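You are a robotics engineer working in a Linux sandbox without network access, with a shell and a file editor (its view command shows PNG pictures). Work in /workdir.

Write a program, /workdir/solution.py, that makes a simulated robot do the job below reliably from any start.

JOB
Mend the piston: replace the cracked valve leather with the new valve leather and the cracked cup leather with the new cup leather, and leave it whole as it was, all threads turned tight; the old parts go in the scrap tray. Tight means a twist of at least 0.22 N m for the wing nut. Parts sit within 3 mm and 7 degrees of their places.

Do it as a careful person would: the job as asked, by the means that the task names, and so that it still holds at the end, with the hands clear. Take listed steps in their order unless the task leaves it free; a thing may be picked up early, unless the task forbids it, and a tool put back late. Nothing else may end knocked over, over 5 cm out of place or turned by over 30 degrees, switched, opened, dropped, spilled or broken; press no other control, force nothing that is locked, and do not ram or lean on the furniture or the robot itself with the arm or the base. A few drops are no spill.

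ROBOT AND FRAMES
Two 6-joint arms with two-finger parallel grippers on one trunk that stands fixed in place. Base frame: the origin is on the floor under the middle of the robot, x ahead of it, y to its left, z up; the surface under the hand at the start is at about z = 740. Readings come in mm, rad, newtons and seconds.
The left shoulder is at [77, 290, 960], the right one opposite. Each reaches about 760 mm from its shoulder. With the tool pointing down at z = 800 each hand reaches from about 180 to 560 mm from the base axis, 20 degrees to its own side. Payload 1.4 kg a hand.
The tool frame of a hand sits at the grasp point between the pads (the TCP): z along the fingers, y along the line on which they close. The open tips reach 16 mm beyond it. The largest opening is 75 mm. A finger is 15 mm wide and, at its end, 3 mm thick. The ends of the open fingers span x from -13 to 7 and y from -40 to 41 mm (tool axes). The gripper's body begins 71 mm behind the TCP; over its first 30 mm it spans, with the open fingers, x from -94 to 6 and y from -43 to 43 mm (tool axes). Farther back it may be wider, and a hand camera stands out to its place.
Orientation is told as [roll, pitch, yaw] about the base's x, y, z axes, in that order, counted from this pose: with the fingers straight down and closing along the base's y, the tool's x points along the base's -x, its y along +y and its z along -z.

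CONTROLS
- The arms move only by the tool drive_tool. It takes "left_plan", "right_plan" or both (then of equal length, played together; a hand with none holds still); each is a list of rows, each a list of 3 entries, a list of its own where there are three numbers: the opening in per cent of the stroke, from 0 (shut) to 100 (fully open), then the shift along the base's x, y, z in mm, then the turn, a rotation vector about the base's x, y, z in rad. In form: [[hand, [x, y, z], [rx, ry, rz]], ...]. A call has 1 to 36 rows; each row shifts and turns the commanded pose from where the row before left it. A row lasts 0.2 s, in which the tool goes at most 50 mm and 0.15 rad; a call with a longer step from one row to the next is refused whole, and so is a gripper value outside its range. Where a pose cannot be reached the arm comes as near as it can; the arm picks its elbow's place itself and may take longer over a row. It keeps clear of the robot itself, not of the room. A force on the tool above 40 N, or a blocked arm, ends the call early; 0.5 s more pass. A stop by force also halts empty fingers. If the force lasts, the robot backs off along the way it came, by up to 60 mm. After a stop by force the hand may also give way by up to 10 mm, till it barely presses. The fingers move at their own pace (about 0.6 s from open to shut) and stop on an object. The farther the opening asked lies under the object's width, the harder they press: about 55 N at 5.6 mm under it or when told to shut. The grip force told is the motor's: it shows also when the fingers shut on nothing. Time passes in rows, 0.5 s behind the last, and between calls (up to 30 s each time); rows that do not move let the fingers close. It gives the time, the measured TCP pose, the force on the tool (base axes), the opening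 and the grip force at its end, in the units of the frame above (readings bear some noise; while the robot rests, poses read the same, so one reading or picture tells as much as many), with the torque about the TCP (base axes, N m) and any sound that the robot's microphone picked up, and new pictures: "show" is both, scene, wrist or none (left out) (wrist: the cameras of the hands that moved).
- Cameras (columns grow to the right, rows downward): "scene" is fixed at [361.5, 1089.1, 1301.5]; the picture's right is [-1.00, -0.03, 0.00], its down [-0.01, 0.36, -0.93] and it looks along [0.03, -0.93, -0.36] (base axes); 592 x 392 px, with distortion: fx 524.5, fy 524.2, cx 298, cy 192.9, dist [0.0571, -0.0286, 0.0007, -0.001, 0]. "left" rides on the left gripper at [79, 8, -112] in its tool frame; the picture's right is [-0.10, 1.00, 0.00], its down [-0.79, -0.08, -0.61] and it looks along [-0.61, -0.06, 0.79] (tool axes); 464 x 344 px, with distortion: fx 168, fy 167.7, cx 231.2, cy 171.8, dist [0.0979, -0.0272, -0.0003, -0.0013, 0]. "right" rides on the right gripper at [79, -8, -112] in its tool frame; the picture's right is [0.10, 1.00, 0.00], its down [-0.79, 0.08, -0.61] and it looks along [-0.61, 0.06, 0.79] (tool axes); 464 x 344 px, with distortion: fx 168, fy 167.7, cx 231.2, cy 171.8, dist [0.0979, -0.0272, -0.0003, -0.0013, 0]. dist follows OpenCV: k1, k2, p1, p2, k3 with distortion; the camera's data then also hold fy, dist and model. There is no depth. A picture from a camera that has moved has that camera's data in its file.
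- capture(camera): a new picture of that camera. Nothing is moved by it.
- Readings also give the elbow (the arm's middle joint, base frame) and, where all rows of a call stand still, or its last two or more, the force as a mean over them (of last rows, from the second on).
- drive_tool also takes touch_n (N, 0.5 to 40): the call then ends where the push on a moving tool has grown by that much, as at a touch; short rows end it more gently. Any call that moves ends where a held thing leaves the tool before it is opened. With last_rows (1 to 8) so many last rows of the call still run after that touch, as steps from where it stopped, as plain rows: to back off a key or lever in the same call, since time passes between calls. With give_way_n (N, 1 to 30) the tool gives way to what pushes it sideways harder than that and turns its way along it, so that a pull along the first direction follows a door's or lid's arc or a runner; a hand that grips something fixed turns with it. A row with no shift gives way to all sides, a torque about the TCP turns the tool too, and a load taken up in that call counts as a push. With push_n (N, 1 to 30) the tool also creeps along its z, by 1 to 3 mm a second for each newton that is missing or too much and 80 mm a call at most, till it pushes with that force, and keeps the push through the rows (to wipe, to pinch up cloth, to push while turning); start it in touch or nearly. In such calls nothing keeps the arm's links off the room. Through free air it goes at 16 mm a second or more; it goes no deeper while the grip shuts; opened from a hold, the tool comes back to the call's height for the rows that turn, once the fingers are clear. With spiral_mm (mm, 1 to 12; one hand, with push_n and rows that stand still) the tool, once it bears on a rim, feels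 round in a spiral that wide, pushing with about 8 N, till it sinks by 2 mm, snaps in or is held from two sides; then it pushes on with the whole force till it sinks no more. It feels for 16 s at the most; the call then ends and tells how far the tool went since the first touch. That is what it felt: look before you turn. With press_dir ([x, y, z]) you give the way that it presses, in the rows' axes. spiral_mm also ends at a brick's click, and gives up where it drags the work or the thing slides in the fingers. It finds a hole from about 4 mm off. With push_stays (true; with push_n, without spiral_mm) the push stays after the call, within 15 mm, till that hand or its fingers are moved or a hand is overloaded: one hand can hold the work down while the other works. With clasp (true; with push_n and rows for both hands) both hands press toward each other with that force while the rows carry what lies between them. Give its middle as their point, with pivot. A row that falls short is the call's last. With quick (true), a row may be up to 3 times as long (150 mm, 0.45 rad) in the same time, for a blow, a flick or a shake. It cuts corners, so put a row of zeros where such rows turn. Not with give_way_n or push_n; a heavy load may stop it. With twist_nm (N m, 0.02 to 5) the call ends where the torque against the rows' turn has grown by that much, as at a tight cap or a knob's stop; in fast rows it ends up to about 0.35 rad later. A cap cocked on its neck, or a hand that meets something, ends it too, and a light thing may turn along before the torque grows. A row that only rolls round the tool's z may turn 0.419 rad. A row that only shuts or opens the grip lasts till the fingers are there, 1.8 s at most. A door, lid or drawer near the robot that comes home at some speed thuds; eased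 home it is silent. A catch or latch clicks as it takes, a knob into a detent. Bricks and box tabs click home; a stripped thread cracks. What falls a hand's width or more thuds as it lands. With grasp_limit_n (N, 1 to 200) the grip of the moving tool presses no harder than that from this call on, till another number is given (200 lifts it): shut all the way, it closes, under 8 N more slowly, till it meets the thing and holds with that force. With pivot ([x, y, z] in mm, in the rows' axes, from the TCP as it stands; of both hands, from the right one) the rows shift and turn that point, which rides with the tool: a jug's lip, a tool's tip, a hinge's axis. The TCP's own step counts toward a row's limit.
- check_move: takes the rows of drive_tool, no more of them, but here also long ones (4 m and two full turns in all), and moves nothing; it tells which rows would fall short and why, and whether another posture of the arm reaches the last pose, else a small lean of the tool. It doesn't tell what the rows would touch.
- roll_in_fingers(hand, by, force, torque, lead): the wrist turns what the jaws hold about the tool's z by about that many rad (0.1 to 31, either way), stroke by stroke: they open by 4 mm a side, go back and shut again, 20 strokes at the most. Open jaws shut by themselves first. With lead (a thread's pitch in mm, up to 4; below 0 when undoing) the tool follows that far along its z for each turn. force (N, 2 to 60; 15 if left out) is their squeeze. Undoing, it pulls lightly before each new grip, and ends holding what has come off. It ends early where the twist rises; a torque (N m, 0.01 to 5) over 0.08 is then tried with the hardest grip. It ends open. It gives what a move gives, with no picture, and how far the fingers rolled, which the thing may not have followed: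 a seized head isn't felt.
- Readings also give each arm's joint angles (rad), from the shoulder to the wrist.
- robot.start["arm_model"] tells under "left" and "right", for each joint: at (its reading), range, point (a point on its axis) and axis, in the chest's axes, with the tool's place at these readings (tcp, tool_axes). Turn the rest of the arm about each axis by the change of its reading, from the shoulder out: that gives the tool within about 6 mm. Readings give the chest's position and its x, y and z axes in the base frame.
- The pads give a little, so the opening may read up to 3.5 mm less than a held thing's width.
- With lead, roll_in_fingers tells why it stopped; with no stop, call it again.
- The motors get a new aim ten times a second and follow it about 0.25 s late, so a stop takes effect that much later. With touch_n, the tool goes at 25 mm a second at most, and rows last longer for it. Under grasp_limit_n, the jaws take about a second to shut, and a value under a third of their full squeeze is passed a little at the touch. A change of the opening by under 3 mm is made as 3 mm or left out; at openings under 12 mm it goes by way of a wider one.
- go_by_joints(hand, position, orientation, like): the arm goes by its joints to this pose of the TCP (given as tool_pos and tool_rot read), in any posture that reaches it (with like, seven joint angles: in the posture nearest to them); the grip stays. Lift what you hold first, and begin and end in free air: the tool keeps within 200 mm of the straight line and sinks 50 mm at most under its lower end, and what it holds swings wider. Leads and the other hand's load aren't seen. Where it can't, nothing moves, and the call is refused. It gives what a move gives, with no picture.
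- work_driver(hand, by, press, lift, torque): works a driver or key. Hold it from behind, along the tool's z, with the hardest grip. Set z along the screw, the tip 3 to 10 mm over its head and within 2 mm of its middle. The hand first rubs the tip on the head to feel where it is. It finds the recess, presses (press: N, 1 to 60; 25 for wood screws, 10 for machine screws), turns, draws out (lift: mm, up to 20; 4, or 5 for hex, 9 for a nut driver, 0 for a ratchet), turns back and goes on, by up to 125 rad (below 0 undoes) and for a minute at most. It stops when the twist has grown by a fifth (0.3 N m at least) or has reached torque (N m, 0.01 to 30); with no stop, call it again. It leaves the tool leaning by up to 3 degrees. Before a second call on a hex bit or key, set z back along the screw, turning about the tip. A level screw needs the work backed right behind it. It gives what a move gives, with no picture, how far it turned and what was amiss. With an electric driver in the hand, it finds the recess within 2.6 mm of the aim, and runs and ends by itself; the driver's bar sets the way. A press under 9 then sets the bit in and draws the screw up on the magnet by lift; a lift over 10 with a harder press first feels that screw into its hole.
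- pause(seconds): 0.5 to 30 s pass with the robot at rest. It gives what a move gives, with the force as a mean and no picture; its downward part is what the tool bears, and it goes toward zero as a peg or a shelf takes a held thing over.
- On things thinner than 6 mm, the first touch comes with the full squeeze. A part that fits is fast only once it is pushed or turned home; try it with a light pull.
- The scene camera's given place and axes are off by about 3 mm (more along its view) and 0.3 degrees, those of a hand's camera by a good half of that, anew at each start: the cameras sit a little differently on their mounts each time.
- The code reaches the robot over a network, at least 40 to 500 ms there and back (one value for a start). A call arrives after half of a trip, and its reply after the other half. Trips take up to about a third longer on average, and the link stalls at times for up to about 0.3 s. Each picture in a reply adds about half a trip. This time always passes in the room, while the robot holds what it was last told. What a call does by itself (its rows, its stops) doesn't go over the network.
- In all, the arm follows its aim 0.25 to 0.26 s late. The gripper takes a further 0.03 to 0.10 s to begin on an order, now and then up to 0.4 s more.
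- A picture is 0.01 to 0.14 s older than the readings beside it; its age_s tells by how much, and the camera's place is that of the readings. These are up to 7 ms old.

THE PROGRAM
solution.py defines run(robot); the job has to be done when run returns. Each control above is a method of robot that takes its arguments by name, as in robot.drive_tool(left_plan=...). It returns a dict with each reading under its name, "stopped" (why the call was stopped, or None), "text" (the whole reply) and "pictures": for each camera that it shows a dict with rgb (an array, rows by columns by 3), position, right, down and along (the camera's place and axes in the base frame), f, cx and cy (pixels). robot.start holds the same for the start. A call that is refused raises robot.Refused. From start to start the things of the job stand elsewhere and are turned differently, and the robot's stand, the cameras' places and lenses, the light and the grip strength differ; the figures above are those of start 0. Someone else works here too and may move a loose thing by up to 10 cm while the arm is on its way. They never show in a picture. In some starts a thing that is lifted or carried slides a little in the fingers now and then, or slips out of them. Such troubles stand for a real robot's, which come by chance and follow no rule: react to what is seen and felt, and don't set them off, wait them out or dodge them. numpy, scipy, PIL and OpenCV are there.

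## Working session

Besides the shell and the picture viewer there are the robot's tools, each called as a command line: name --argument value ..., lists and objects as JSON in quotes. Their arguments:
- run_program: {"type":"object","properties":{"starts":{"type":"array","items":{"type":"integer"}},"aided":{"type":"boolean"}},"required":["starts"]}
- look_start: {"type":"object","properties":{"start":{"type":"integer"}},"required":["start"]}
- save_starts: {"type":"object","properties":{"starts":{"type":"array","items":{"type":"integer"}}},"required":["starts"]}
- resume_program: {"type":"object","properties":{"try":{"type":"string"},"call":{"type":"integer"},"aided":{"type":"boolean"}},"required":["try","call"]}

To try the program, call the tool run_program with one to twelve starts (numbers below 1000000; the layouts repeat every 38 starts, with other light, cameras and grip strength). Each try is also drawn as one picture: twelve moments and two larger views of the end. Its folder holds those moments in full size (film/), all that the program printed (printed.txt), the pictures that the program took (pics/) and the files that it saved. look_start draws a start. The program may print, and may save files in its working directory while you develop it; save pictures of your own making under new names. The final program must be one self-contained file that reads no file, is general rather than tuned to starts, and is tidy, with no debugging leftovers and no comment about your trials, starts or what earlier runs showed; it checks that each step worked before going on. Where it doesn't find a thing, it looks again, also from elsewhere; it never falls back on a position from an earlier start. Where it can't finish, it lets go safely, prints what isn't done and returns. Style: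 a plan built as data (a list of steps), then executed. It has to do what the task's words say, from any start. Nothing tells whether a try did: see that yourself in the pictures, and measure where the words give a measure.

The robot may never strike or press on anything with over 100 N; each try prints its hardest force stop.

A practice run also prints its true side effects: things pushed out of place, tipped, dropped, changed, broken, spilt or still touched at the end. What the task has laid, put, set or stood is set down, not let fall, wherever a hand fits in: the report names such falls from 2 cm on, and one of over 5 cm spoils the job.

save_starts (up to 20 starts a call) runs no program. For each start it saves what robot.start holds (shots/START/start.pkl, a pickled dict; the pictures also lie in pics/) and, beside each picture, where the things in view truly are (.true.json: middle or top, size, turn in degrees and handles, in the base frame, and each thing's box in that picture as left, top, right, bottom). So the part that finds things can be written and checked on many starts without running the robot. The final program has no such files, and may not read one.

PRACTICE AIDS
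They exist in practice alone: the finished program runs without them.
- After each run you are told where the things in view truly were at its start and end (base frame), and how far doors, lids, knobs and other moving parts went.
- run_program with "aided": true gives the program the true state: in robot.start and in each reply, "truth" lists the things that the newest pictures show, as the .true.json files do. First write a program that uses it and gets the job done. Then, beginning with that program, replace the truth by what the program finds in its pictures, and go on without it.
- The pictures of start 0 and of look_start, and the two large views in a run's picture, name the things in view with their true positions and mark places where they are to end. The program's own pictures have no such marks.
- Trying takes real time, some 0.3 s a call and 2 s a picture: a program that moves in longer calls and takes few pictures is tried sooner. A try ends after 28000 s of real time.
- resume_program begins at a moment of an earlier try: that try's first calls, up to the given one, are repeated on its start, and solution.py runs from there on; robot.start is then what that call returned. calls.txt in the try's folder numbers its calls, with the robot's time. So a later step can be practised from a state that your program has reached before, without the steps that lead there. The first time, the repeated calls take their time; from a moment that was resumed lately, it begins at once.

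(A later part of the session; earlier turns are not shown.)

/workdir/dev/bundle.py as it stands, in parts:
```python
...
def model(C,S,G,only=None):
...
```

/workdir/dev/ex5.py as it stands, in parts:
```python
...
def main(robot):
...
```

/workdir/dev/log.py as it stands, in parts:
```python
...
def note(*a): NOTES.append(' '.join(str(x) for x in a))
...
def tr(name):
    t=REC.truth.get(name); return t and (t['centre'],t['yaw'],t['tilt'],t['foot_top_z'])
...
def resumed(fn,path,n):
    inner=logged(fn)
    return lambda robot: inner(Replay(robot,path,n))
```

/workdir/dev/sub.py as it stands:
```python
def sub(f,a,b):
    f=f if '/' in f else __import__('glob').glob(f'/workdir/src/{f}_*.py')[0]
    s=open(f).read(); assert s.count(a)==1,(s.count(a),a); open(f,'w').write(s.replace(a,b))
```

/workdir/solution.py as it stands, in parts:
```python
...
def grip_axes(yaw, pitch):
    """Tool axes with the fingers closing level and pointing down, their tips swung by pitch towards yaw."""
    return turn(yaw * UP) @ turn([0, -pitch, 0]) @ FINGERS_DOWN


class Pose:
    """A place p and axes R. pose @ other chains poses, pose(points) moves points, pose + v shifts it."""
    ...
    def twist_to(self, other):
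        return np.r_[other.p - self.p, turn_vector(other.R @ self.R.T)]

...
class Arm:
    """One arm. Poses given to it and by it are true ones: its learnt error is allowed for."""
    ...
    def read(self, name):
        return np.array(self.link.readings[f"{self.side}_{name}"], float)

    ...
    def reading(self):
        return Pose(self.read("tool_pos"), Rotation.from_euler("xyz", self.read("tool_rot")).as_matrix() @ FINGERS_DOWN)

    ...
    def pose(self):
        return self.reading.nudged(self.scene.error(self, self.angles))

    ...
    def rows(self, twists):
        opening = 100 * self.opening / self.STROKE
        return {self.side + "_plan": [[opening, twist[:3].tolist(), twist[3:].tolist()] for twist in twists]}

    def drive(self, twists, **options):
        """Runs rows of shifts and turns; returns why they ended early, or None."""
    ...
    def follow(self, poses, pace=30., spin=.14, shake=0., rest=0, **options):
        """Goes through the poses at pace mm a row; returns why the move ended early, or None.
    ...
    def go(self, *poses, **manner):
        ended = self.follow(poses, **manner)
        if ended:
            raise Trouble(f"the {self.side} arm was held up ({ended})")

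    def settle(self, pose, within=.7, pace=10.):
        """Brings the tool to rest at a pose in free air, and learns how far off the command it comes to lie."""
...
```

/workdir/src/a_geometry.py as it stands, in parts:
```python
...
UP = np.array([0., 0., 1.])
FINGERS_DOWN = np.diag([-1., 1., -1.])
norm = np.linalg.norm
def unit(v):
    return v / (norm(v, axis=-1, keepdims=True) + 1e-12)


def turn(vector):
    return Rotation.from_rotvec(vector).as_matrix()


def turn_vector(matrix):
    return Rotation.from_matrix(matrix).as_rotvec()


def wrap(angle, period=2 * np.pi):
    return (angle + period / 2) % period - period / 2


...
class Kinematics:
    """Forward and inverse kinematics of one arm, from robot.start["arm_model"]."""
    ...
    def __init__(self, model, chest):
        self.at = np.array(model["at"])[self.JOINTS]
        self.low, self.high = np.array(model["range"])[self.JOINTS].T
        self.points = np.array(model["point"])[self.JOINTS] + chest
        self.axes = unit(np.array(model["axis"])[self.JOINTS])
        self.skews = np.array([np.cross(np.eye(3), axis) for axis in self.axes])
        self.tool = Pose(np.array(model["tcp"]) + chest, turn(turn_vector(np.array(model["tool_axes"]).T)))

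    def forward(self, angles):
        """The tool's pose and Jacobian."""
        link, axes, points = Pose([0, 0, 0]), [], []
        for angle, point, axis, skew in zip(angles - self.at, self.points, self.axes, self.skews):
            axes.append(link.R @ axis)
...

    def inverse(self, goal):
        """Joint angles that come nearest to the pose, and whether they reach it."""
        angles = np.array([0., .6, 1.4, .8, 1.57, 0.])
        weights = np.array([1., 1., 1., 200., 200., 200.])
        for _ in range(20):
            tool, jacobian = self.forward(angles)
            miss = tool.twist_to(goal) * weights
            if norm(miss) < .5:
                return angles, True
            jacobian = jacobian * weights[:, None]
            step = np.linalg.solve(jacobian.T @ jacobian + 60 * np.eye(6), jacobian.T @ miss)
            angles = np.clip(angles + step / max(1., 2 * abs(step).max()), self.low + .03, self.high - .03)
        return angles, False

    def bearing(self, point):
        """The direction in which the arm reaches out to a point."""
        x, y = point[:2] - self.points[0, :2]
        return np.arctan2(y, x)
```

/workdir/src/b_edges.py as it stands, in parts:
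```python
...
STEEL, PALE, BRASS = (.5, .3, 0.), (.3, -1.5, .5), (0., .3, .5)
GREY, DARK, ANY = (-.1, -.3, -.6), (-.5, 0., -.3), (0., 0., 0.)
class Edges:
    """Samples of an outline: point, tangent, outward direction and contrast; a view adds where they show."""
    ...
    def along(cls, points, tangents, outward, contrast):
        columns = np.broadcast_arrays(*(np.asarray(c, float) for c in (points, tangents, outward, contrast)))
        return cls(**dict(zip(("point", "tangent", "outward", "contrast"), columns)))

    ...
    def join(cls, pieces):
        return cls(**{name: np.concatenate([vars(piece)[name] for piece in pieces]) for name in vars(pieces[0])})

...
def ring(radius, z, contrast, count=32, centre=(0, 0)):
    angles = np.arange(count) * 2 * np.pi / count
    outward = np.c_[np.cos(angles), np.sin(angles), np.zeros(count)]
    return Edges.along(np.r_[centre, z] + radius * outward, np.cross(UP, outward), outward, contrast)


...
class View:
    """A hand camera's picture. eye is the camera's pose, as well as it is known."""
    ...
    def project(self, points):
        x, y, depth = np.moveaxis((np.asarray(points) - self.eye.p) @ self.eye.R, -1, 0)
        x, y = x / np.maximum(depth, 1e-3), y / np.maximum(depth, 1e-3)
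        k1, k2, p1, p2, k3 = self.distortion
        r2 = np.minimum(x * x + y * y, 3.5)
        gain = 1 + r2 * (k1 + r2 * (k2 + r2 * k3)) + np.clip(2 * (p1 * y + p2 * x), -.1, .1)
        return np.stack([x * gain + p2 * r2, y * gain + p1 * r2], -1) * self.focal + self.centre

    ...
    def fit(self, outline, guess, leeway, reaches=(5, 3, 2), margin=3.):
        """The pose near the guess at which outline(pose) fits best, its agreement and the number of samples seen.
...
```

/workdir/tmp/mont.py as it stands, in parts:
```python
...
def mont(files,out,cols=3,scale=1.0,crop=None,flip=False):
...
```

View /workdir/tmp/m.png

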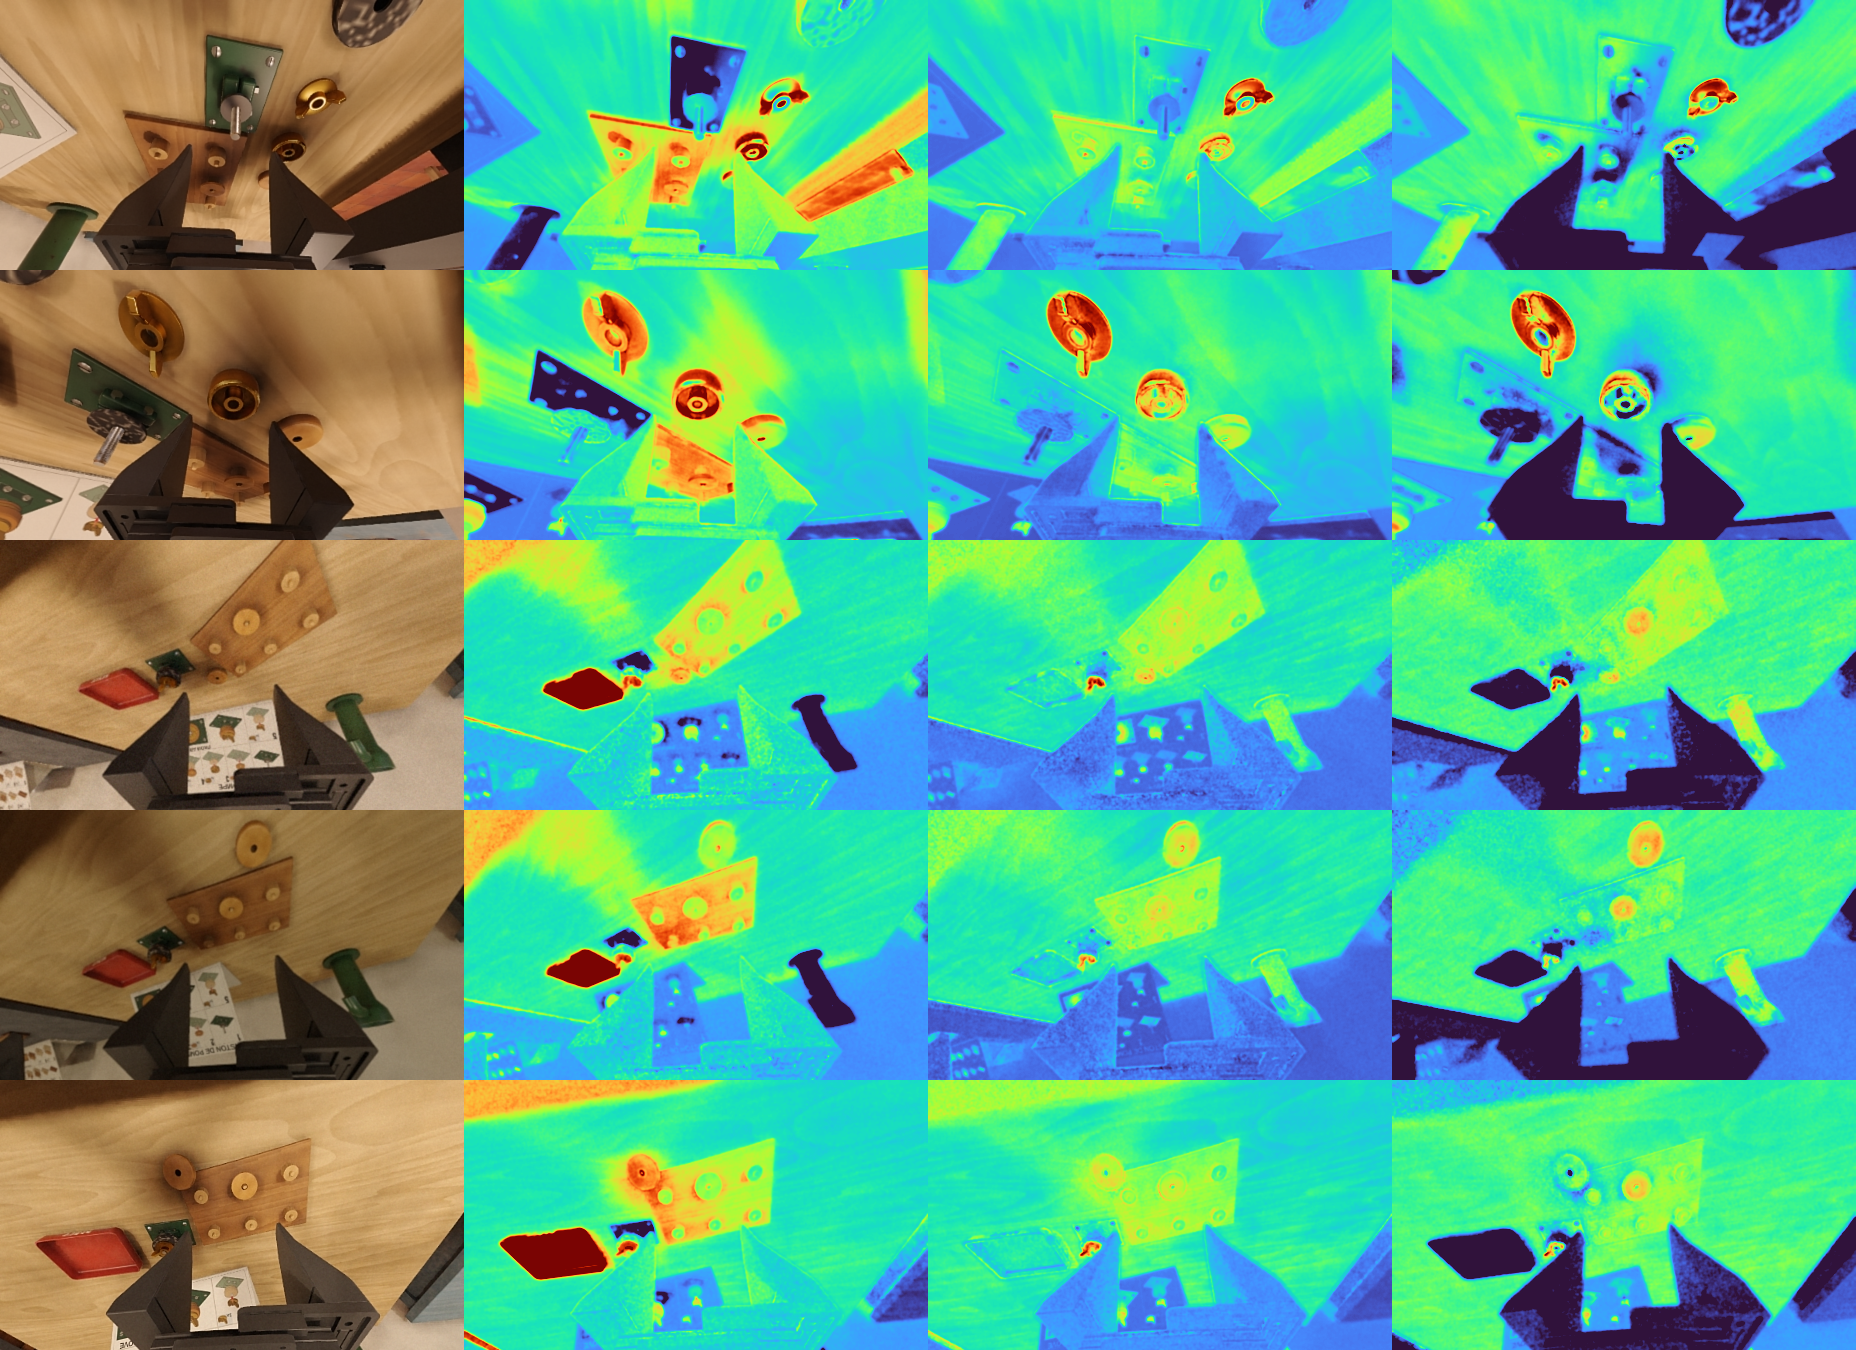

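```bash
cd /workdir && python3 - <<'E'
import pickle,numpy as np
np.set_printoptions(precision=3,suppress=True,linewidth=170)
for s in(0,7):
  S=pickle.load(open(f'shots/{s}/start.pkl','rb'))
  m=S['arm_model']['left']; print(S['chest position'],S['chest axes'])
  if s==0:
    for k,v in m.items(): print(k,np.array(v))
import glob
print(sorted({tuple(np.round(pickle.load(open(f,'rb'))['chest position'],-1)) for f in glob.glob('shots/*/start.pkl')}))
E
cat > dev/ex6.py <<'E'
def main2(robot):
    import sys
    class Stop(Exception): pass
    orig=Arm.grip; box={}
    def grip(s,o,f=200):
        if len(REC.log)-1>=346: box.update(sys._getframe(1).f_locals); raise Stop
        return orig(s,o,f)
    Arm.grip=grip
    try: main(robot)
    except Stop: pass
    Arm.grip=orig
    a,N,z,y=box['a'],box['N'],box['z'],box['y']
    y=np.radians(-55); a.grip(62); box['stroke'](y,y+np.pi-.2,z,z); y=y+np.pi; a.settle(N(y,z),2); a.grip(0)
    for i in range(6):
        a.follow([N(y+.03*i,z)]); o=robot.pause(seconds=.5); note('BACK',np.degrees(a.pose.yaw).round(1),tr('wing nut'),a.read('wrist_torque'),o['right_wrist_torque'],a.width)
    for i in range(30):
        a.follow([N(y+.12-.04*i,z)]); a.drive(np.zeros((3,6))); note('MORE2',np.degrees(a.command.yaw-a.reading.yaw).round(1),np.degrees(a.pose.yaw).round(1),tr('wing nut'),a.read('wrist_torque'),a.width)
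    a.grip(62); a.go(N(y-1,120))
    for yaw,pitch in ((0,0),(0,.3),(0,.6),(1.2,.3),(-1.2,.3)):
      for yy in (-250,-50):
       for zz in (755,800,860):
        lo,hi=150,400
        for k in range(5):
            x=(lo+hi)/2; P=Pose([x,yy,zz],grip_axes(yaw,pitch)); o=robot.check_move(**a.rows([a.command.twist_to(P+[400-x,0,0]),np.r_[x-400,0,0,0,0,0.]]))
            if k<2 and pitch==0 and zz==755: note(o)
            if 'short' in o['text'] and 'no row' not in o['text']: lo=x
            else: hi=x
        note('BODY',yaw,pitch,yy,zz,hi,(Pose([hi,yy,zz],P.R)@a.mount).p)
run=resumed(main2,'/workdir/runs/012_start22/log.pkl',346)
E
cat src/[a-e]_*.py dev/log.py dev/ex5.py dev/ex6.py > solution.py
```

```text
[0.1, -0.2, 960.0] [[1.0, 0.0, 0.0], [0.0, 1.0, 0.0], [0.0, 0.0, 1.0]]
at [0.526 0.251 0.    1.521 1.386 1.577 0.527]
range [[-2.583  3.019]
 [-1.536  2.059]
 [ 0.     0.   ]
 [ 0.035  3.054]
 [-1.536  1.536]
 [ 0.035  3.107]
 [-2.059  2.059]]
point [[ 60.  300.  -40.9]
 [ 77.3 289.9   0. ]
 [ 77.3 289.9   0. ]
 [134.1 257.  255.7]
 [352.1 130.5 265.5]
 [385.2 111.4 190.9]
 [350.6 131.7 156.2]]
axis [[ 0.     0.    -1.   ]
 [ 0.502  0.865  0.   ]
 [ 0.     0.     0.   ]
 [ 0.502  0.865  0.   ]
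 [ 0.502  0.865  0.   ]
 [ 0.865 -0.502 -0.017]
 [ 0.012 -0.013  1.   ]]
slides [False False False False False False False]
tcp [305.1 133.3  25.8]
tool_axes [[-1.    -0.002  0.011]
 [-0.002  1.     0.013]
 [-0.012  0.013 -1.   ]]
[-0.0, 0.1, 960.0] [[1.0, -0.0004, 0.0], [0.0004, 1.0, 0.0], [0.0, 0.0, 1.0]]
[(np.float64(0.0), np.float64(-0.0), np.float64(960.0))]
```

resume_program --try "012_start22" --call 346 --aided true

```text
start 22: the program ran to its end; ended at 774 s after 229 calls; force stops 0; side effects: none; picture: runs/013_start22/film.png
truly, at the start (base frame, mm): new valve leather middle [451.0, 158.0, 772.0], turned -91.0 degrees; new cup leather middle [334.0, 142.0, 747.0], turned 80.0 degrees; wing nut middle [435.0, -20.0, 808.0], turned -90.0 degrees; cracked cup leather middle [435.0, -20.0, 789.0], turned -90.0 degrees; scrap tray top [455.0, -205.0, 744.0], turned -90.0 degrees; peg board middle [493.0, 157.0, 759.0], turned -91.0 degrees; scrap tray middle [455.0, -205.0, 754.0], turned -90.0 degrees
truly, at the end (base frame, mm): new valve leather middle [451.0, 158.0, 772.0], turned -91.0 degrees; valve seat middle [508.0, 42.0, 759.0], turned -12.0 degrees; new cup leather middle [334.0, 142.0, 747.0], turned 80.0 degrees; wing nut middle [435.0, -20.0, 808.0], turned -137.0 degrees; cracked cup leather middle [435.0, -21.0, 771.0], turned -86.0 degrees; scrap tray top [455.0, -205.0, 744.0], turned -90.0 degrees; scrap tray middle [455.0, -205.0, 754.0], turned -90.0 degrees; peg board middle [493.0, 157.0, 759.0], turned -91.0 degrees; pump piston leaflet middle [781.0, -113.0, 873.0], turned -80.0 degrees
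```

```bash
cd /workdir; sed -n '/#346 /,$p' runs/013_start22/notes.txt | grep -v -E "^   #.*[0-9]  $" | cut -c1-420
```

```text
MORE -75.3 ([435.0, -20.0, 808.0], -55.0, 0, [796.0, 820.0]) [-0.05 -0.07  0.16] [-5.4 -3.1 -0.9] 17.1
BACK 124.4 ([435.0, -20.0, 809.0], -77.0, 0, [797.0, 821.0]) [-0.08  0.13  0.05] [-0.1, 0.11, 0.03] 17.1
BACK 125.8 ([435.0, -20.0, 809.0], -76.0, 0, [797.0, 821.0]) [-0.08  0.13 -0.1 ] [0.02, -0.03, -0.06] 17.1
BACK 127.1 ([435.0, -20.0, 809.0], -74.0, 0, [797.0, 821.0]) [-0.19  0.16 -0.08] [-0.08, 0.13, -0.06] 17.1
BACK 129.1 ([435.0, -20.0, 809.0], -72.0, 0, [797.0, 821.0]) [ 0.09 -0.1  -0.04] [0.05, -0.09, 0.0] 17.1
BACK 130.8 ([435.0, -20.0, 809.0], -71.0, 0, [797.0, 821.0]) [-0.14  0.26 -0.05] [-0.09, 0.15, -0.04] 17.1
BACK 132.5 ([435.0, -20.0, 809.0], -69.0, 0, [797.0, 821.0]) [-0.11  0.24 -0.04] [-0.1, 0.17, -0.06] 17.1
MORE2 0.2 131.7 ([435.0, -20.0, 809.0], -70.0, 0, [797.0, 821.0]) [ 0.03 -0.09  0.04] 17.1
MORE2 -0.0 129.6 ([435.0, -20.0, 809.0], -72.0, 0, [797.0, 821.0]) [0.01 0.07 0.02] 17.1
MORE2 -0.2 127.5 ([435.0, -20.0, 809.0], -74.0, 0, [797.0, 821.0]) [ 0.07 -0.15  0.04] 17.1
MORE2 -0.2 125.3 ([435.0, -20.0, 809.0], -76.0, 0, [797.0, 821.0]) [ 0.08 -0.11  0.06] 17.1
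MORE2 -0.1 122.8 ([435.0, -20.0, 809.0], -79.0, 0, [797.0, 821.0]) [ 0.16 -0.15  0.08] 17.1
MORE2 -0.4 120.8 ([435.0, -20.0, 809.0], -81.0, 0, [797.0, 821.0]) [ 0.11 -0.14  0.06] 17.1
MORE2 -0.0 118.2 ([435.0, -20.0, 809.0], -84.0, 0, [797.0, 821.0]) [ 0.11 -0.18  0.13] 17.1
MORE2 -0.1 116.0 ([435.0, -20.0, 809.0], -86.0, 0, [797.0, 821.0]) [ 0.12 -0.15  0.09] 17.1
MORE2 -0.1 113.7 ([435.0, -20.0, 809.0], -88.0, 0, [797.0, 821.0]) [0.   0.   0.04] 17.1
MORE2 -0.4 111.6 ([435.0, -20.0, 809.0], -90.0, 0, [797.0, 821.0]) [ 0.05 -0.19  0.08] 17.1
MORE2 -0.1 109.1 ([435.0, -20.0, 809.0], -93.0, 0, [797.0, 821.0]) [-0.05  0.16  0.03] 17.1
MORE2 0.3 106.4 ([435.0, -20.0, 809.0], -95.0, 0, [796.0, 821.0]) [-0.04  0.16  0.04] 17.1
MORE2 0.2 104.2 ([435.0, -20.0, 809.0], -98.0, 0, [797.0, 821.0]) [ 0.02 -0.01  0.03] 17.1
MORE2 -0.3 102.4 ([435.0, -20.0, 808.0], -100.0, 0, [796.0, 821.0]) [ 0.07 -0.19  0.05] 17.1
MORE2 -0.1 99.9 ([435.0, -20.0, 808.0], -102.0, 0, [796.0, 821.0]) [ 0.05 -0.02  0.03] 17.1
MORE2 -0.2 97.7 ([435.0, -20.0, 808.0], -104.0, 0, [796.0, 821.0]) [ 0.03 -0.18  0.09] 17.1
MORE2 0.1 95.2 ([435.0, -20.0, 808.0], -107.0, 0, [796.0, 820.0]) [0.03 0.07 0.04] 17.1
MORE2 -0.2 93.1 ([435.0, -20.0, 808.0], -109.0, 0, [796.0, 820.0]) [ 0.03 -0.2   0.09] 17.1
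MORE2 -0.3 91.0 ([435.0, -20.0, 808.0], -111.0, 0, [796.0, 820.0]) [ 0.04 -0.19  0.08] 17.1
MORE2 -0.2 88.6 ([435.0, -20.0, 808.0], -113.0, 0, [796.0, 820.0]) [ 0.12 -0.11  0.11] 17.1
MORE2 0.2 85.8 ([435.0, -20.0, 808.0], -116.0, 0, [796.0, 820.0]) [ 0.05 -0.05  0.07] 17.1
MORE2 -0.1 83.9 ([435.0, -20.0, 808.0], -118.0, 0, [796.0, 820.0]) [0.03 0.15 0.02] 17.1
MORE2 -0.0 81.5 ([435.0, -20.0, 808.0], -121.0, 0, [796.0, 820.0]) [-0.03 -0.16  0.03] 17.1
MORE2 -0.0 79.2 ([435.0, -20.0, 808.0], -123.0, 0, [796.0, 820.0]) [ 0.07 -0.01  0.05] 17.1
MORE2 -0.5 77.4 ([435.0, -20.0, 808.0], -125.0, 0, [796.0, 820.0]) [-0.04 -0.17  0.06] 17.1
MORE2 -0.3 74.9 ([435.0, -20.0, 808.0], -127.0, 0, [796.0, 820.0]) [-0.02 -0.05  0.04] 17.1
MORE2 -0.2 72.5 ([435.0, -20.0, 808.0], -130.0, 0, [796.0, 820.0]) [-0.03 -0.09  0.1 ] 17.1
MORE2 -0.0 70.1 ([435.0, -20.0, 808.0], -132.0, 0, [796.0, 820.0]) [-0.02  0.08  0.08] 17.1
MORE2 0.1 67.6 ([435.0, -20.0, 808.0], -135.0, 0, [796.0, 820.0]) [0.03 0.04 0.05] 17.1
MORE2 -0.1 65.6 ([435.0, -20.0, 808.0], -137.0, 0, [796.0, 820.0]) [ 0.02 -0.01  0.1 ] 17.1
{'stopped': None, 'text': 'every row is in reach', 'every row is in reach': '', 'truth': [{'name': 'new valve leather', 'centre': [451.0, 158.0, 772.0], 'size': [48.0, 48.0, 4.0], 'yaw': -91.0, 'tilt': 0, 'foot_top_z': [770.0, 774.0]}, {'name': 'valve seat', 'centre': [508.0, 42.0, 759.0], 'size': [49.0, 49.0, 18.0], 'yaw': -12.0, 'tilt': 180, 'foot_top_z': [750.0, 768.0]}, {'name': 'new cup leather', 'centre': [334.
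{'stopped': None, 'text': 'every row is in reach', 'every row is in reach': '', 'truth': [{'name': 'new valve leather', 'centre': [451.0, 158.0, 772.0], 'size': [48.0, 48.0, 4.0], 'yaw': -91.0, 'tilt': 0, 'foot_top_z': [770.0, 774.0]}, {'name': 'valve seat', 'centre': [508.0, 42.0, 759.0], 'size': [49.0, 49.0, 18.0], 'yaw': -12.0, 'tilt': 180, 'foot_top_z': [750.0, 768.0]}, {'name': 'new cup leather', 'centre': [334.
BODY 0 0 -250 755 204.6875 [ 127.55 -257.65  865.4 ]
BODY 0 0 -250 800 204.6875 [ 127.55 -257.65  910.4 ]
BODY 0 0 -250 860 212.5 [ 135.36 -257.65  970.4 ]
{'stopped': None, 'text': 'every row is in reach', 'every row is in reach': '', 'truth': [{'name': 'new valve leather', 'centre': [451.0, 158.0, 772.0], 'size': [48.0, 48.0, 4.0], 'yaw': -91.0, 'tilt': 0, 'foot_top_z': [770.0, 774.0]}, {'name': 'valve seat', 'centre': [508.0, 42.0, 759.0], 'size': [49.0, 49.0, 18.0], 'yaw': -12.0, 'tilt': 180, 'foot_top_z': [750.0, 768.0]}, {'name': 'new cup leather', 'centre': [334.
{'stopped': None, 'text': 'every row is in reach', 'every row is in reach': '', 'truth': [{'name': 'new valve leather', 'centre': [451.0, 158.0, 772.0], 'size': [48.0, 48.0, 4.0], 'yaw': -91.0, 'tilt': 0, 'foot_top_z': [770.0, 774.0]}, {'name': 'valve seat', 'centre': [508.0, 42.0, 759.0], 'size': [49.0, 49.0, 18.0], 'yaw': -12.0, 'tilt': 180, 'foot_top_z': [750.0, 768.0]}, {'name': 'new cup leather', 'centre': [334.
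BODY 0 0 -50 755 173.4375 [ 96.3  -57.65 865.4 ]
BODY 0 0 -50 800 173.4375 [ 96.3  -57.65 910.4 ]
BODY 0 0 -50 860 173.4375 [ 96.3  -57.65 970.4 ]
BODY 0 0.3 -250 755 298.4375 [ 192.12 -257.65  837.68]
BODY 0 0.3 -250 800 235.9375 [ 129.62 -257.65  882.68]
BODY 0 0.3 -250 860 251.5625 [ 145.25 -257.65  942.68]
BODY 0 0.3 -50 755 298.4375 [192.12 -57.65 837.68]
BODY 0 0.3 -50 800 189.0625 [ 82.75 -57.65 882.68]
BODY 0 0.3 -50 860 173.4375 [ 67.12 -57.65 942.68]
BODY 0 0.6 -250 755 321.875 [ 195.87 -257.65  802.57]
BODY 0 0.6 -250 800 321.875 [ 195.87 -257.65  847.57]
BODY 0 0.6 -250 860 259.375 [ 133.37 -257.65  907.57]
BODY 0 0.6 -50 755 314.0625 [188.06 -57.65 802.57]
BODY 0 0.6 -50 800 314.0625 [188.06 -57.65 847.57]
BODY 0 0.6 -50 860 173.4375 [ 47.44 -57.65 907.57]
BODY 1.2 0.3 -250 755 228.125 [ 196.73 -351.86  837.68]
BODY 1.2 0.3 -250 800 228.125 [ 196.73 -351.86  882.68]
BODY 1.2 0.3 -250 860 196.875 [ 165.48 -351.86  942.68]
BODY 1.2 0.3 -50 755 228.125 [ 196.73 -151.86  837.68]
BODY 1.2 0.3 -50 800 220.3125 [ 188.92 -151.86  882.68]
BODY 1.2 0.3 -50 860 196.875 [ 165.48 -151.86  942.68]
BODY -1.2 0.3 -250 755 228.125 [ 182.47 -153.68  837.68]
BODY -1.2 0.3 -250 800 228.125 [ 182.47 -153.68  882.68]
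BODY -1.2 0.3 -250 860 196.875 [ 151.22 -153.68  942.68]
BODY -1.2 0.3 -50 755 290.625 [244.97  46.32 837.68]
BODY -1.2 0.3 -50 800 290.625 [244.97  46.32 882.68]
BODY -1.2 0.3 -50 860 290.625 [244.97  46.32 942.68]
```

```bash
cd /workdir && cat > tmp/getviews.py <<'E'
import sys,pickle,numpy as np
run=sys.argv[1]; g={'__name__':'x'}
exec(open(f'runs/{run}/solution.py').read(),g)
out=[]; orig=g['Arm'].look
def look(s):
    v=orig(s); R=g['REC']; o=R.log[-1][2]
    out.append(dict(n=len(R.log)-1,pic=o['pictures'][s.side],mount=(s.mount.p,s.mount.R),width=s.width,eye=(v.eye.p,v.eye.R),stand=s.scene.state[42:45].copy(),truth=dict(R.truth))); return v
g['Arm'].look=look
try: g['logged'](g['main'])(g['Replay'](None,f'runs/{run}/log.pkl',10**6))
except SystemExit: pass
pickle.dump(out,open(f'tmp/views_{run}.pkl','wb')); print([o['n'] for o in out])
E
python3 tmp/getviews.py 012_start22; python3 tmp/getviews.py 010_start3;  python3 tmp/getviews.py 010_start78; python3 tmp/getviews.py 010_start40
python3 - <<'E'
import sys; sys.path.insert(0,'/workdir/dev')
from sub import sub
s=open('/workdir/src/a_geometry.py').read()
i=s.index('    def inverse(self, goal):'); j=s.index('    def bearing(self, point):')
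s=s[:i]+'''    def posture(self, pose):
        """Joint angles, but for their zero points, and by how much the arm could stretch farther."""
        wrist = pose(self.wrist)
        bearing = self.bearing(wrist)
        nod, lean, roll = Rotation.from_matrix(turn(-bearing * UP) @ pose.R @ FINGERS_DOWN).as_euler("YXZ")
        upper, fore, hand = self.lengths
        out = norm((wrist - self.points[0])[:2]) - norm((self.points[1] - self.points[0])[:2]) + hand * np.sin(nod)
        up = wrist[2] - self.points[1, 2] + hand * np.cos(nod)
        elbow = np.arccos(np.clip((out ** 2 + up ** 2 - upper ** 2 - fore ** 2) / (2 * upper * fore), -1, 1))
        shoulder = np.arctan2(out, up) - np.arctan2(fore * np.sin(elbow), upper + fore * np.cos(elbow))
        angles = np.array([-bearing, shoulder, elbow, nod - shoulder - elbow, lean, roll])
        return angles, upper + fore - np.hypot(out, up)

    def inverse(self, pose):
        """The joint angles for a pose, and roughly how many mm are left to the limits of reach."""
        angles, stretch = self.posture(pose)
        angles += self.zero
        return angles, min(stretch, 200 * np.minimum(angles - self.low, self.high - angles).min())

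'''+s[j:]
s=s.replace('''turn(turn_vector(np.array(model["tool_axes"]).T)))
''','''turn(turn_vector(np.array(model["tool_axes"]).T)))
        wrist = self.points[5] + self.axes[5] * ((self.points[4] - self.points[5]) @ self.axes[5])
        self.wrist = self.tool.inverse()(wrist)
        self.lengths = norm(np.diff([*self.points[1:4], wrist], axis=0), axis=1)
        self.zero = self.at - self.posture(self.tool)[0]
''')
open('/workdir/src/a_geometry.py','w').write(s)
exec(s)
import pickle,time
for st,side in((0,'left'),(5,'right')):
  S=pickle.load(open(f'/workdir/shots/{st}/start.pkl','rb')); K=Kinematics(S['arm_model'][side],np.array(S['chest position'])); print(K.lengths,K.zero,K.wrist)
  rng=np.random.default_rng(0); e=[]; t=time.time()
  for i in range(300):
    q=rng.uniform([-1,0,.6,-1,.8,-2],[1,1.2,2.4,1.4,2.3,2]); P=K.forward(q)[0]; e.append(abs(wrap(K.inverse(P)[0]-q)).max())
  print(np.max(e),time.time()-t)
E
```

```text
[4, 6, 9, 11, 13, 15, 19, 25, 46, 67, 91, 93, 97, 100, 105, 110, 112, 116, 119, 121, 125, 127, 131, 134, 137, 144, 146, 150, 153, 155, 157, 159, 161, 167, 172, 176, 178, 193, 210, 216, 220, 222, 241, 244, 248, 250, 267, 273, 279, 300, 321, 349]
call last):
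  File "<string>", line 689, in run
  File "<string>", line 773, in main
  File "<string>", line 624, in go
x.Trouble: the right arm was held up (right hand out of reach, approached as far as the arm can: row 3 (row 3: the arm would meet the robot's body; short by 4.0 mm and 0.017 rad))

[4, 6, 9, 11, 13, 15, 20, 26, 47, 68, 92, 94, 98, 101, 106, 110, 112, 116, 119, 121, 126, 128]
call last):
  File "<string>", line 689, in run
  File "<string>", line 772, in main
  File "<string>", line 624, in go
x.Trouble: the right arm was held up (right hand out of reach, approached as far as the arm can: row 12 (row 12: the arm would meet the robot's body; short by 9.0 mm and 0.0 rad))

[4, 6, 9, 11, 13, 15, 19, 25, 46, 67, 91, 93, 97, 100, 104, 108, 110, 114, 117, 120, 125]
call last):
  File "<string>", line 689, in run
  File "<string>", line 772, in main
  File "<string>", line 624, in go
x.Trouble: the right arm was held up (right hand out of reach, approached as far as the arm can: row 12 (row 12: the arm would meet the robot's body; short by 8.0 mm and 0.0 rad))

[4, 6, 9, 11, 13, 15, 17, 23, 44, 65, 89, 91, 95, 98, 103, 107, 109, 113, 116, 118, 125]
[263.99079529 252.23459319  73.94919195] [1.37100973e-04 3.18874040e-04 2.39891576e-01 2.90157340e+00
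 1.57073457e+00 3.76612321e-05] [-4.39906029e+01  7.84560070e-02 -1.66295070e+02]
0.0010583538372235246 0.14296269416809082
[264.01024601 252.19490479  74.05461559] [1.03134205e+00 1.47566473e-05 2.40321722e-01 2.90140513e+00
 1.56106831e+00 1.02327315e+00] [-4.39661153e+01 -6.57091518e-02 -1.66295129e+02]
3.1412720127035856 0.1499500274658203
```

```bash
cd /workdir && python3 - <<'E'
import sys; sys.path.insert(0,'/workdir/dev')
from sub import sub
sub('a',"""        self.zero = self.at - self.posture(self.tool)[0]
""","""        self.rest = self.posture(self.tool)[0]
        self.senses = np.sign(self.posture(self.forward(self.at + .01)[0])[0] - self.rest)
""")
sub('a',"        angles += self.zero\n","        angles = self.at + self.senses * (angles - self.rest)\n")
sub('a',"np.array([-bearing, shoulder","np.array([bearing, shoulder")
sub('a',"but for their zero points,","but for their zeros and senses,")
exec(open('src/a_geometry.py').read())
import pickle,time
for st,side in((0,'left'),(5,'right')):
  S=pickle.load(open(f'/workdir/shots/{st}/start.pkl','rb')); K=Kinematics(S['arm_model'][side],np.array(S['chest position'])); print(K.senses)
  rng=np.random.default_rng(0); e=[]; t=time.time()
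  for i in range(300):
    q=rng.uniform([-1,0,.6,-1,.8,-2],[1,1.2,2.4,1.4,2.3,2]); P=K.forward(q)[0]; e.append(abs((K.inverse(P)[0]-q)).max())
  print(np.max(e),time.time()-t)
V={v['n']:v for v in pickle.load(open('tmp/views_012_start22.pkl','rb'))}
sys.path.insert(0,'tmp'); from mont import mont
def c(n,x,y,r=50): 
    im=np.asarray(V[n]['pic']['rgb'])[...,::-1]; im=cv2.copyMakeBorder(im,60,60,60,60,0); return cv2.resize(im[y+60-r:y+60+r,x+60-r:x+60+r],(480,480),interpolation=cv2.INTER_CUBIC)[::-1,::-1]
mont([c(97,234,120,40),c(93,232,150,40),c(131,150,70,55),c(157,313,97,35),c(134,328,30,50),c(127,140,80,55),c(131,232,125,35),c(125,232,152,45),c(176,232,115,50),c(172,232,140,50),c(241,232,150,50),c(110,232,150,50)],'tmp/m.png',4,1)
E
```

```text
[-1.  1.  1.  1.  1.  1.]
6.283357303988292 0.14550518989562988
[ 1.  1.  1.  1. -1. -1.]
6.283264844128757 0.14969372749328613
```

View /workdir/tmp/m.png

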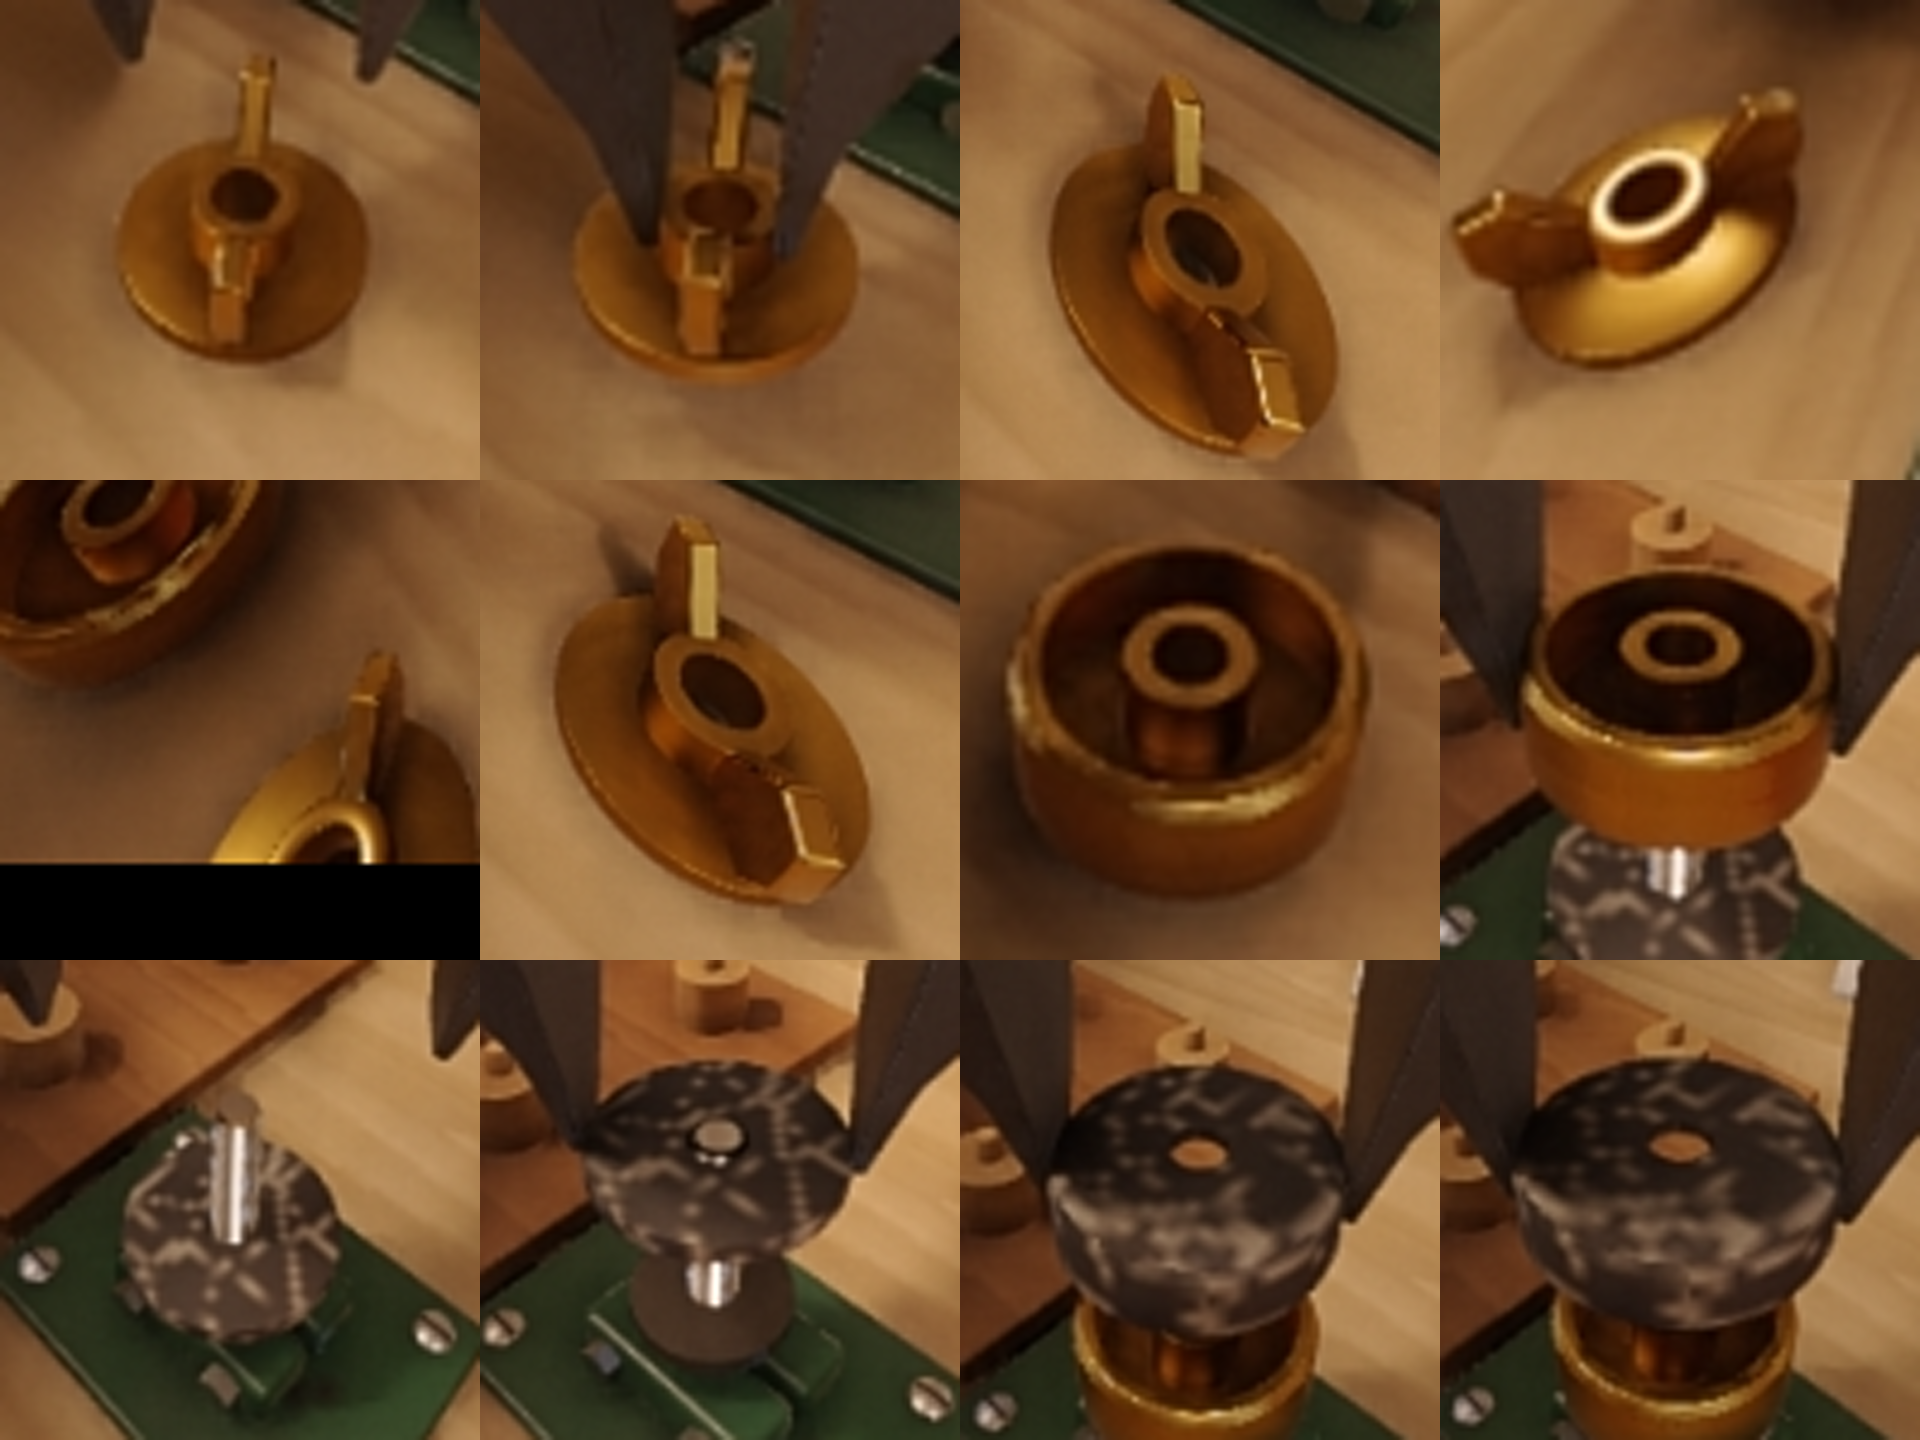

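```bash
cd /workdir && python3 - <<'E'
import sys; sys.path.insert(0,'/workdir/dev')
from sub import sub
sub('a',"self.senses * (angles - self.rest)","self.senses * wrap(angles - self.rest)")
sub('b',"def behind_drum(",'''def turned(*profile):
    """The corners of a solid of revolution, given by (radius, z) pairs."""
    return np.concatenate([ring(radius, z, ANY, 36).point for radius, z in profile])


def hull_outline(solids, eye, contrast):
    """The outline of joined convex solids, each given by its corners."""
    sight = unit(solids[0].mean(0) - eye)
    screen = np.linalg.svd(sight[None])[2][1:].T
    pieces = []
    for corners in solids:
        rays = corners - eye
        hull = cv2.convexHull(np.float32(rays @ screen / (rays @ sight)[:, None]), returnPoints=False)[:, 0]
        loop = corners[np.r_[hull, hull[0]]]
        steps = np.diff(loop, axis=0)
        lengths = np.r_[0, np.cumsum(norm(steps @ screen, axis=1))]
        stations = np.arange(1.5, lengths[-1], 3.)
        points = np.stack([np.interp(stations, lengths, column) for column in loop.T], -1)
        tangents = unit(steps[np.searchsorted(lengths, stations) - 1])
        outward = unit(np.cross(tangents, points - eye))
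        outward *= np.sign(outward[0] @ (points[0] - corners.mean(0)))
        pieces.append(Edges.along(points, tangents, outward, contrast))
    edges = Edges.join(pieces)
    return edges[np.all([((edges.point - eye) @ piece.outward.T).max(1) > -.1 for piece in pieces], 0)]


def behind_drum(''')
sub('b',"GREY, DARK, ANY = (-.1, -.3, -.6), (-.5, 0., -.3), (0., 0., 0.)","TAN, GREY, DARK, ANY = (.15, -.4, .9), (-.1, -.3, -.6), (-.5, 0., -.3), (0., 0., 0.)")
E
cat > tmp/ov.py <<'E'
import pickle,sys,time
for f in 'a_geometry b_edges c_things'.split(): exec(open(f'src/{f}.py').read())
sys.path.insert(0,'tmp'); from mont import mont
np.set_printoptions(precision=2,suppress=True)
V={v['n']:v for v in pickle.load(open('tmp/views_012_start22.pkl','rb'))}
WING=[(7,3),(17,7),(24,16),(22,24),(16,24),(7,15)]
wing=lambda s:np.array([(s*x,y,z) for x,z in WING for y in(-2.3,2.3)],float)
M={'wing nut':([turned((20,0),(20,2.5)),turned((8.5,3),(8.5,16)),wing(1),wing(-1)],[(8.5,16),(5,16)],BRASS,24),
 'valve seat':([turned((24.5,.3),(24.5,16),(23,18))],[(21,18),(8.5,18),(5.3,18)],BRASS,18),
 'cracked cup leather':([turned((28.5,0),(28.5,11.5),(27.6,13.6),(25.5,14.5))],[(5.4,14.5)],GREY,14.5),
 'new cup leather':([turned((28.5,0),(28.5,11.5),(27.6,13.6),(25.5,14.5))],[(5.4,14.5)],TAN,14.5),
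 'cracked valve leather':([turned((24,0),(24,4))],[(5.4,4)],GREY,4)}
ims=[]
for n,name in [(97,'wing nut'),(93,'wing nut'),(131,'wing nut'),(157,'wing nut'),(127,'wing nut'),(131,'valve seat'),(125,'valve seat'),(157,'valve seat'),(116,'cracked cup leather'),(112,'cracked cup leather'),(150,'cracked valve leather'),(97,'new cup leather')]:
    v=V[n]; view=View(v['pic'],Pose(*v['mount']),v['width']); view.eye=Pose(*v['eye']); t=v['truth'][name]
    solids,rings,con,H=M[name]
    g=Pose(np.array(t['centre'])+[v['stand'][0]-435,v['stand'][1]+20,-H/2],turn(np.radians(t['yaw'])*UP))
    ol=lambda p:Edges.join([hull_outline(solids,p.inverse()(view.eye.p),con)]+[ring(r,z,ANY,int(r*1.6)+4) for r,z in rings])
    t0=time.time(); p,ag,c=view.fit(ol,g,[4,4,2,.02,.02,.1]); print(n,name,p.p-g.p,round(ag,2),c,round(time.time()-t0,3))
    cx,cy=view.project(p([0,0,H/2])).astype(int); r=int(34*168/((p.p-view.eye.p)@view.eye.R[:,2])*1.15); k=240/r
    im=cv2.copyMakeBorder(np.asarray(v['pic']['rgb'])[...,::-1],99,99,99,99,0); im=cv2.resize(im[cy+99-r:cy+99+r,cx+99-r:cx+99+r],(480,480),interpolation=cv2.INTER_CUBIC)
    px=lambda P:((view.project(p(P))-[cx-r,cy-r]+.5)*k).astype(int)
    for q in px(ol(p).point): cv2.circle(im,tuple(map(int,q)),2,(0,255,0),-1)
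    if name=='wing nut':
        for q in px(np.r_[solids[2],solids[3]]): cv2.circle(im,tuple(map(int,q)),3,(255,255,0),-1)
    ims.append(im[::-1,::-1])
mont(ims,'tmp/m.png',4,1)
E
python3 tmp/ov.py
```

```text
97 wing nut [-3.24 -2.45  6.39] 0.71 79 0.014
93 wing nut [ 0.94  0.82 -3.73] 0.61 56 0.013
131 wing nut [-2.94  1.16  4.31] 0.65 78 0.014
157 wing nut [-0.33 -0.31 -0.66] 0.66 78 0.014
127 wing nut [-3.85  1.23  5.97] 0.6 77 0.013
131 valve seat [-1.03  0.77 -0.33] 0.78 118 0.012
125 valve seat [-0.24 -0.06 -0.75] 0.79 91 0.011
157 valve seat [-0.42 -0.21  0.87] 0.84 84 0.011
116 cracked cup leather [ 0.43  0.3  -0.74] 0.72 70 0.01
112 cracked cup leather [ 0.88  0.89 -1.87] 0.63 54 0.01
150 cracked valve leather [-0.61 -0.28  0.33] 0.69 58 0.009
97 new cup leather [ 0.54  1.15 -1.37] 0.88 65 0.01
```

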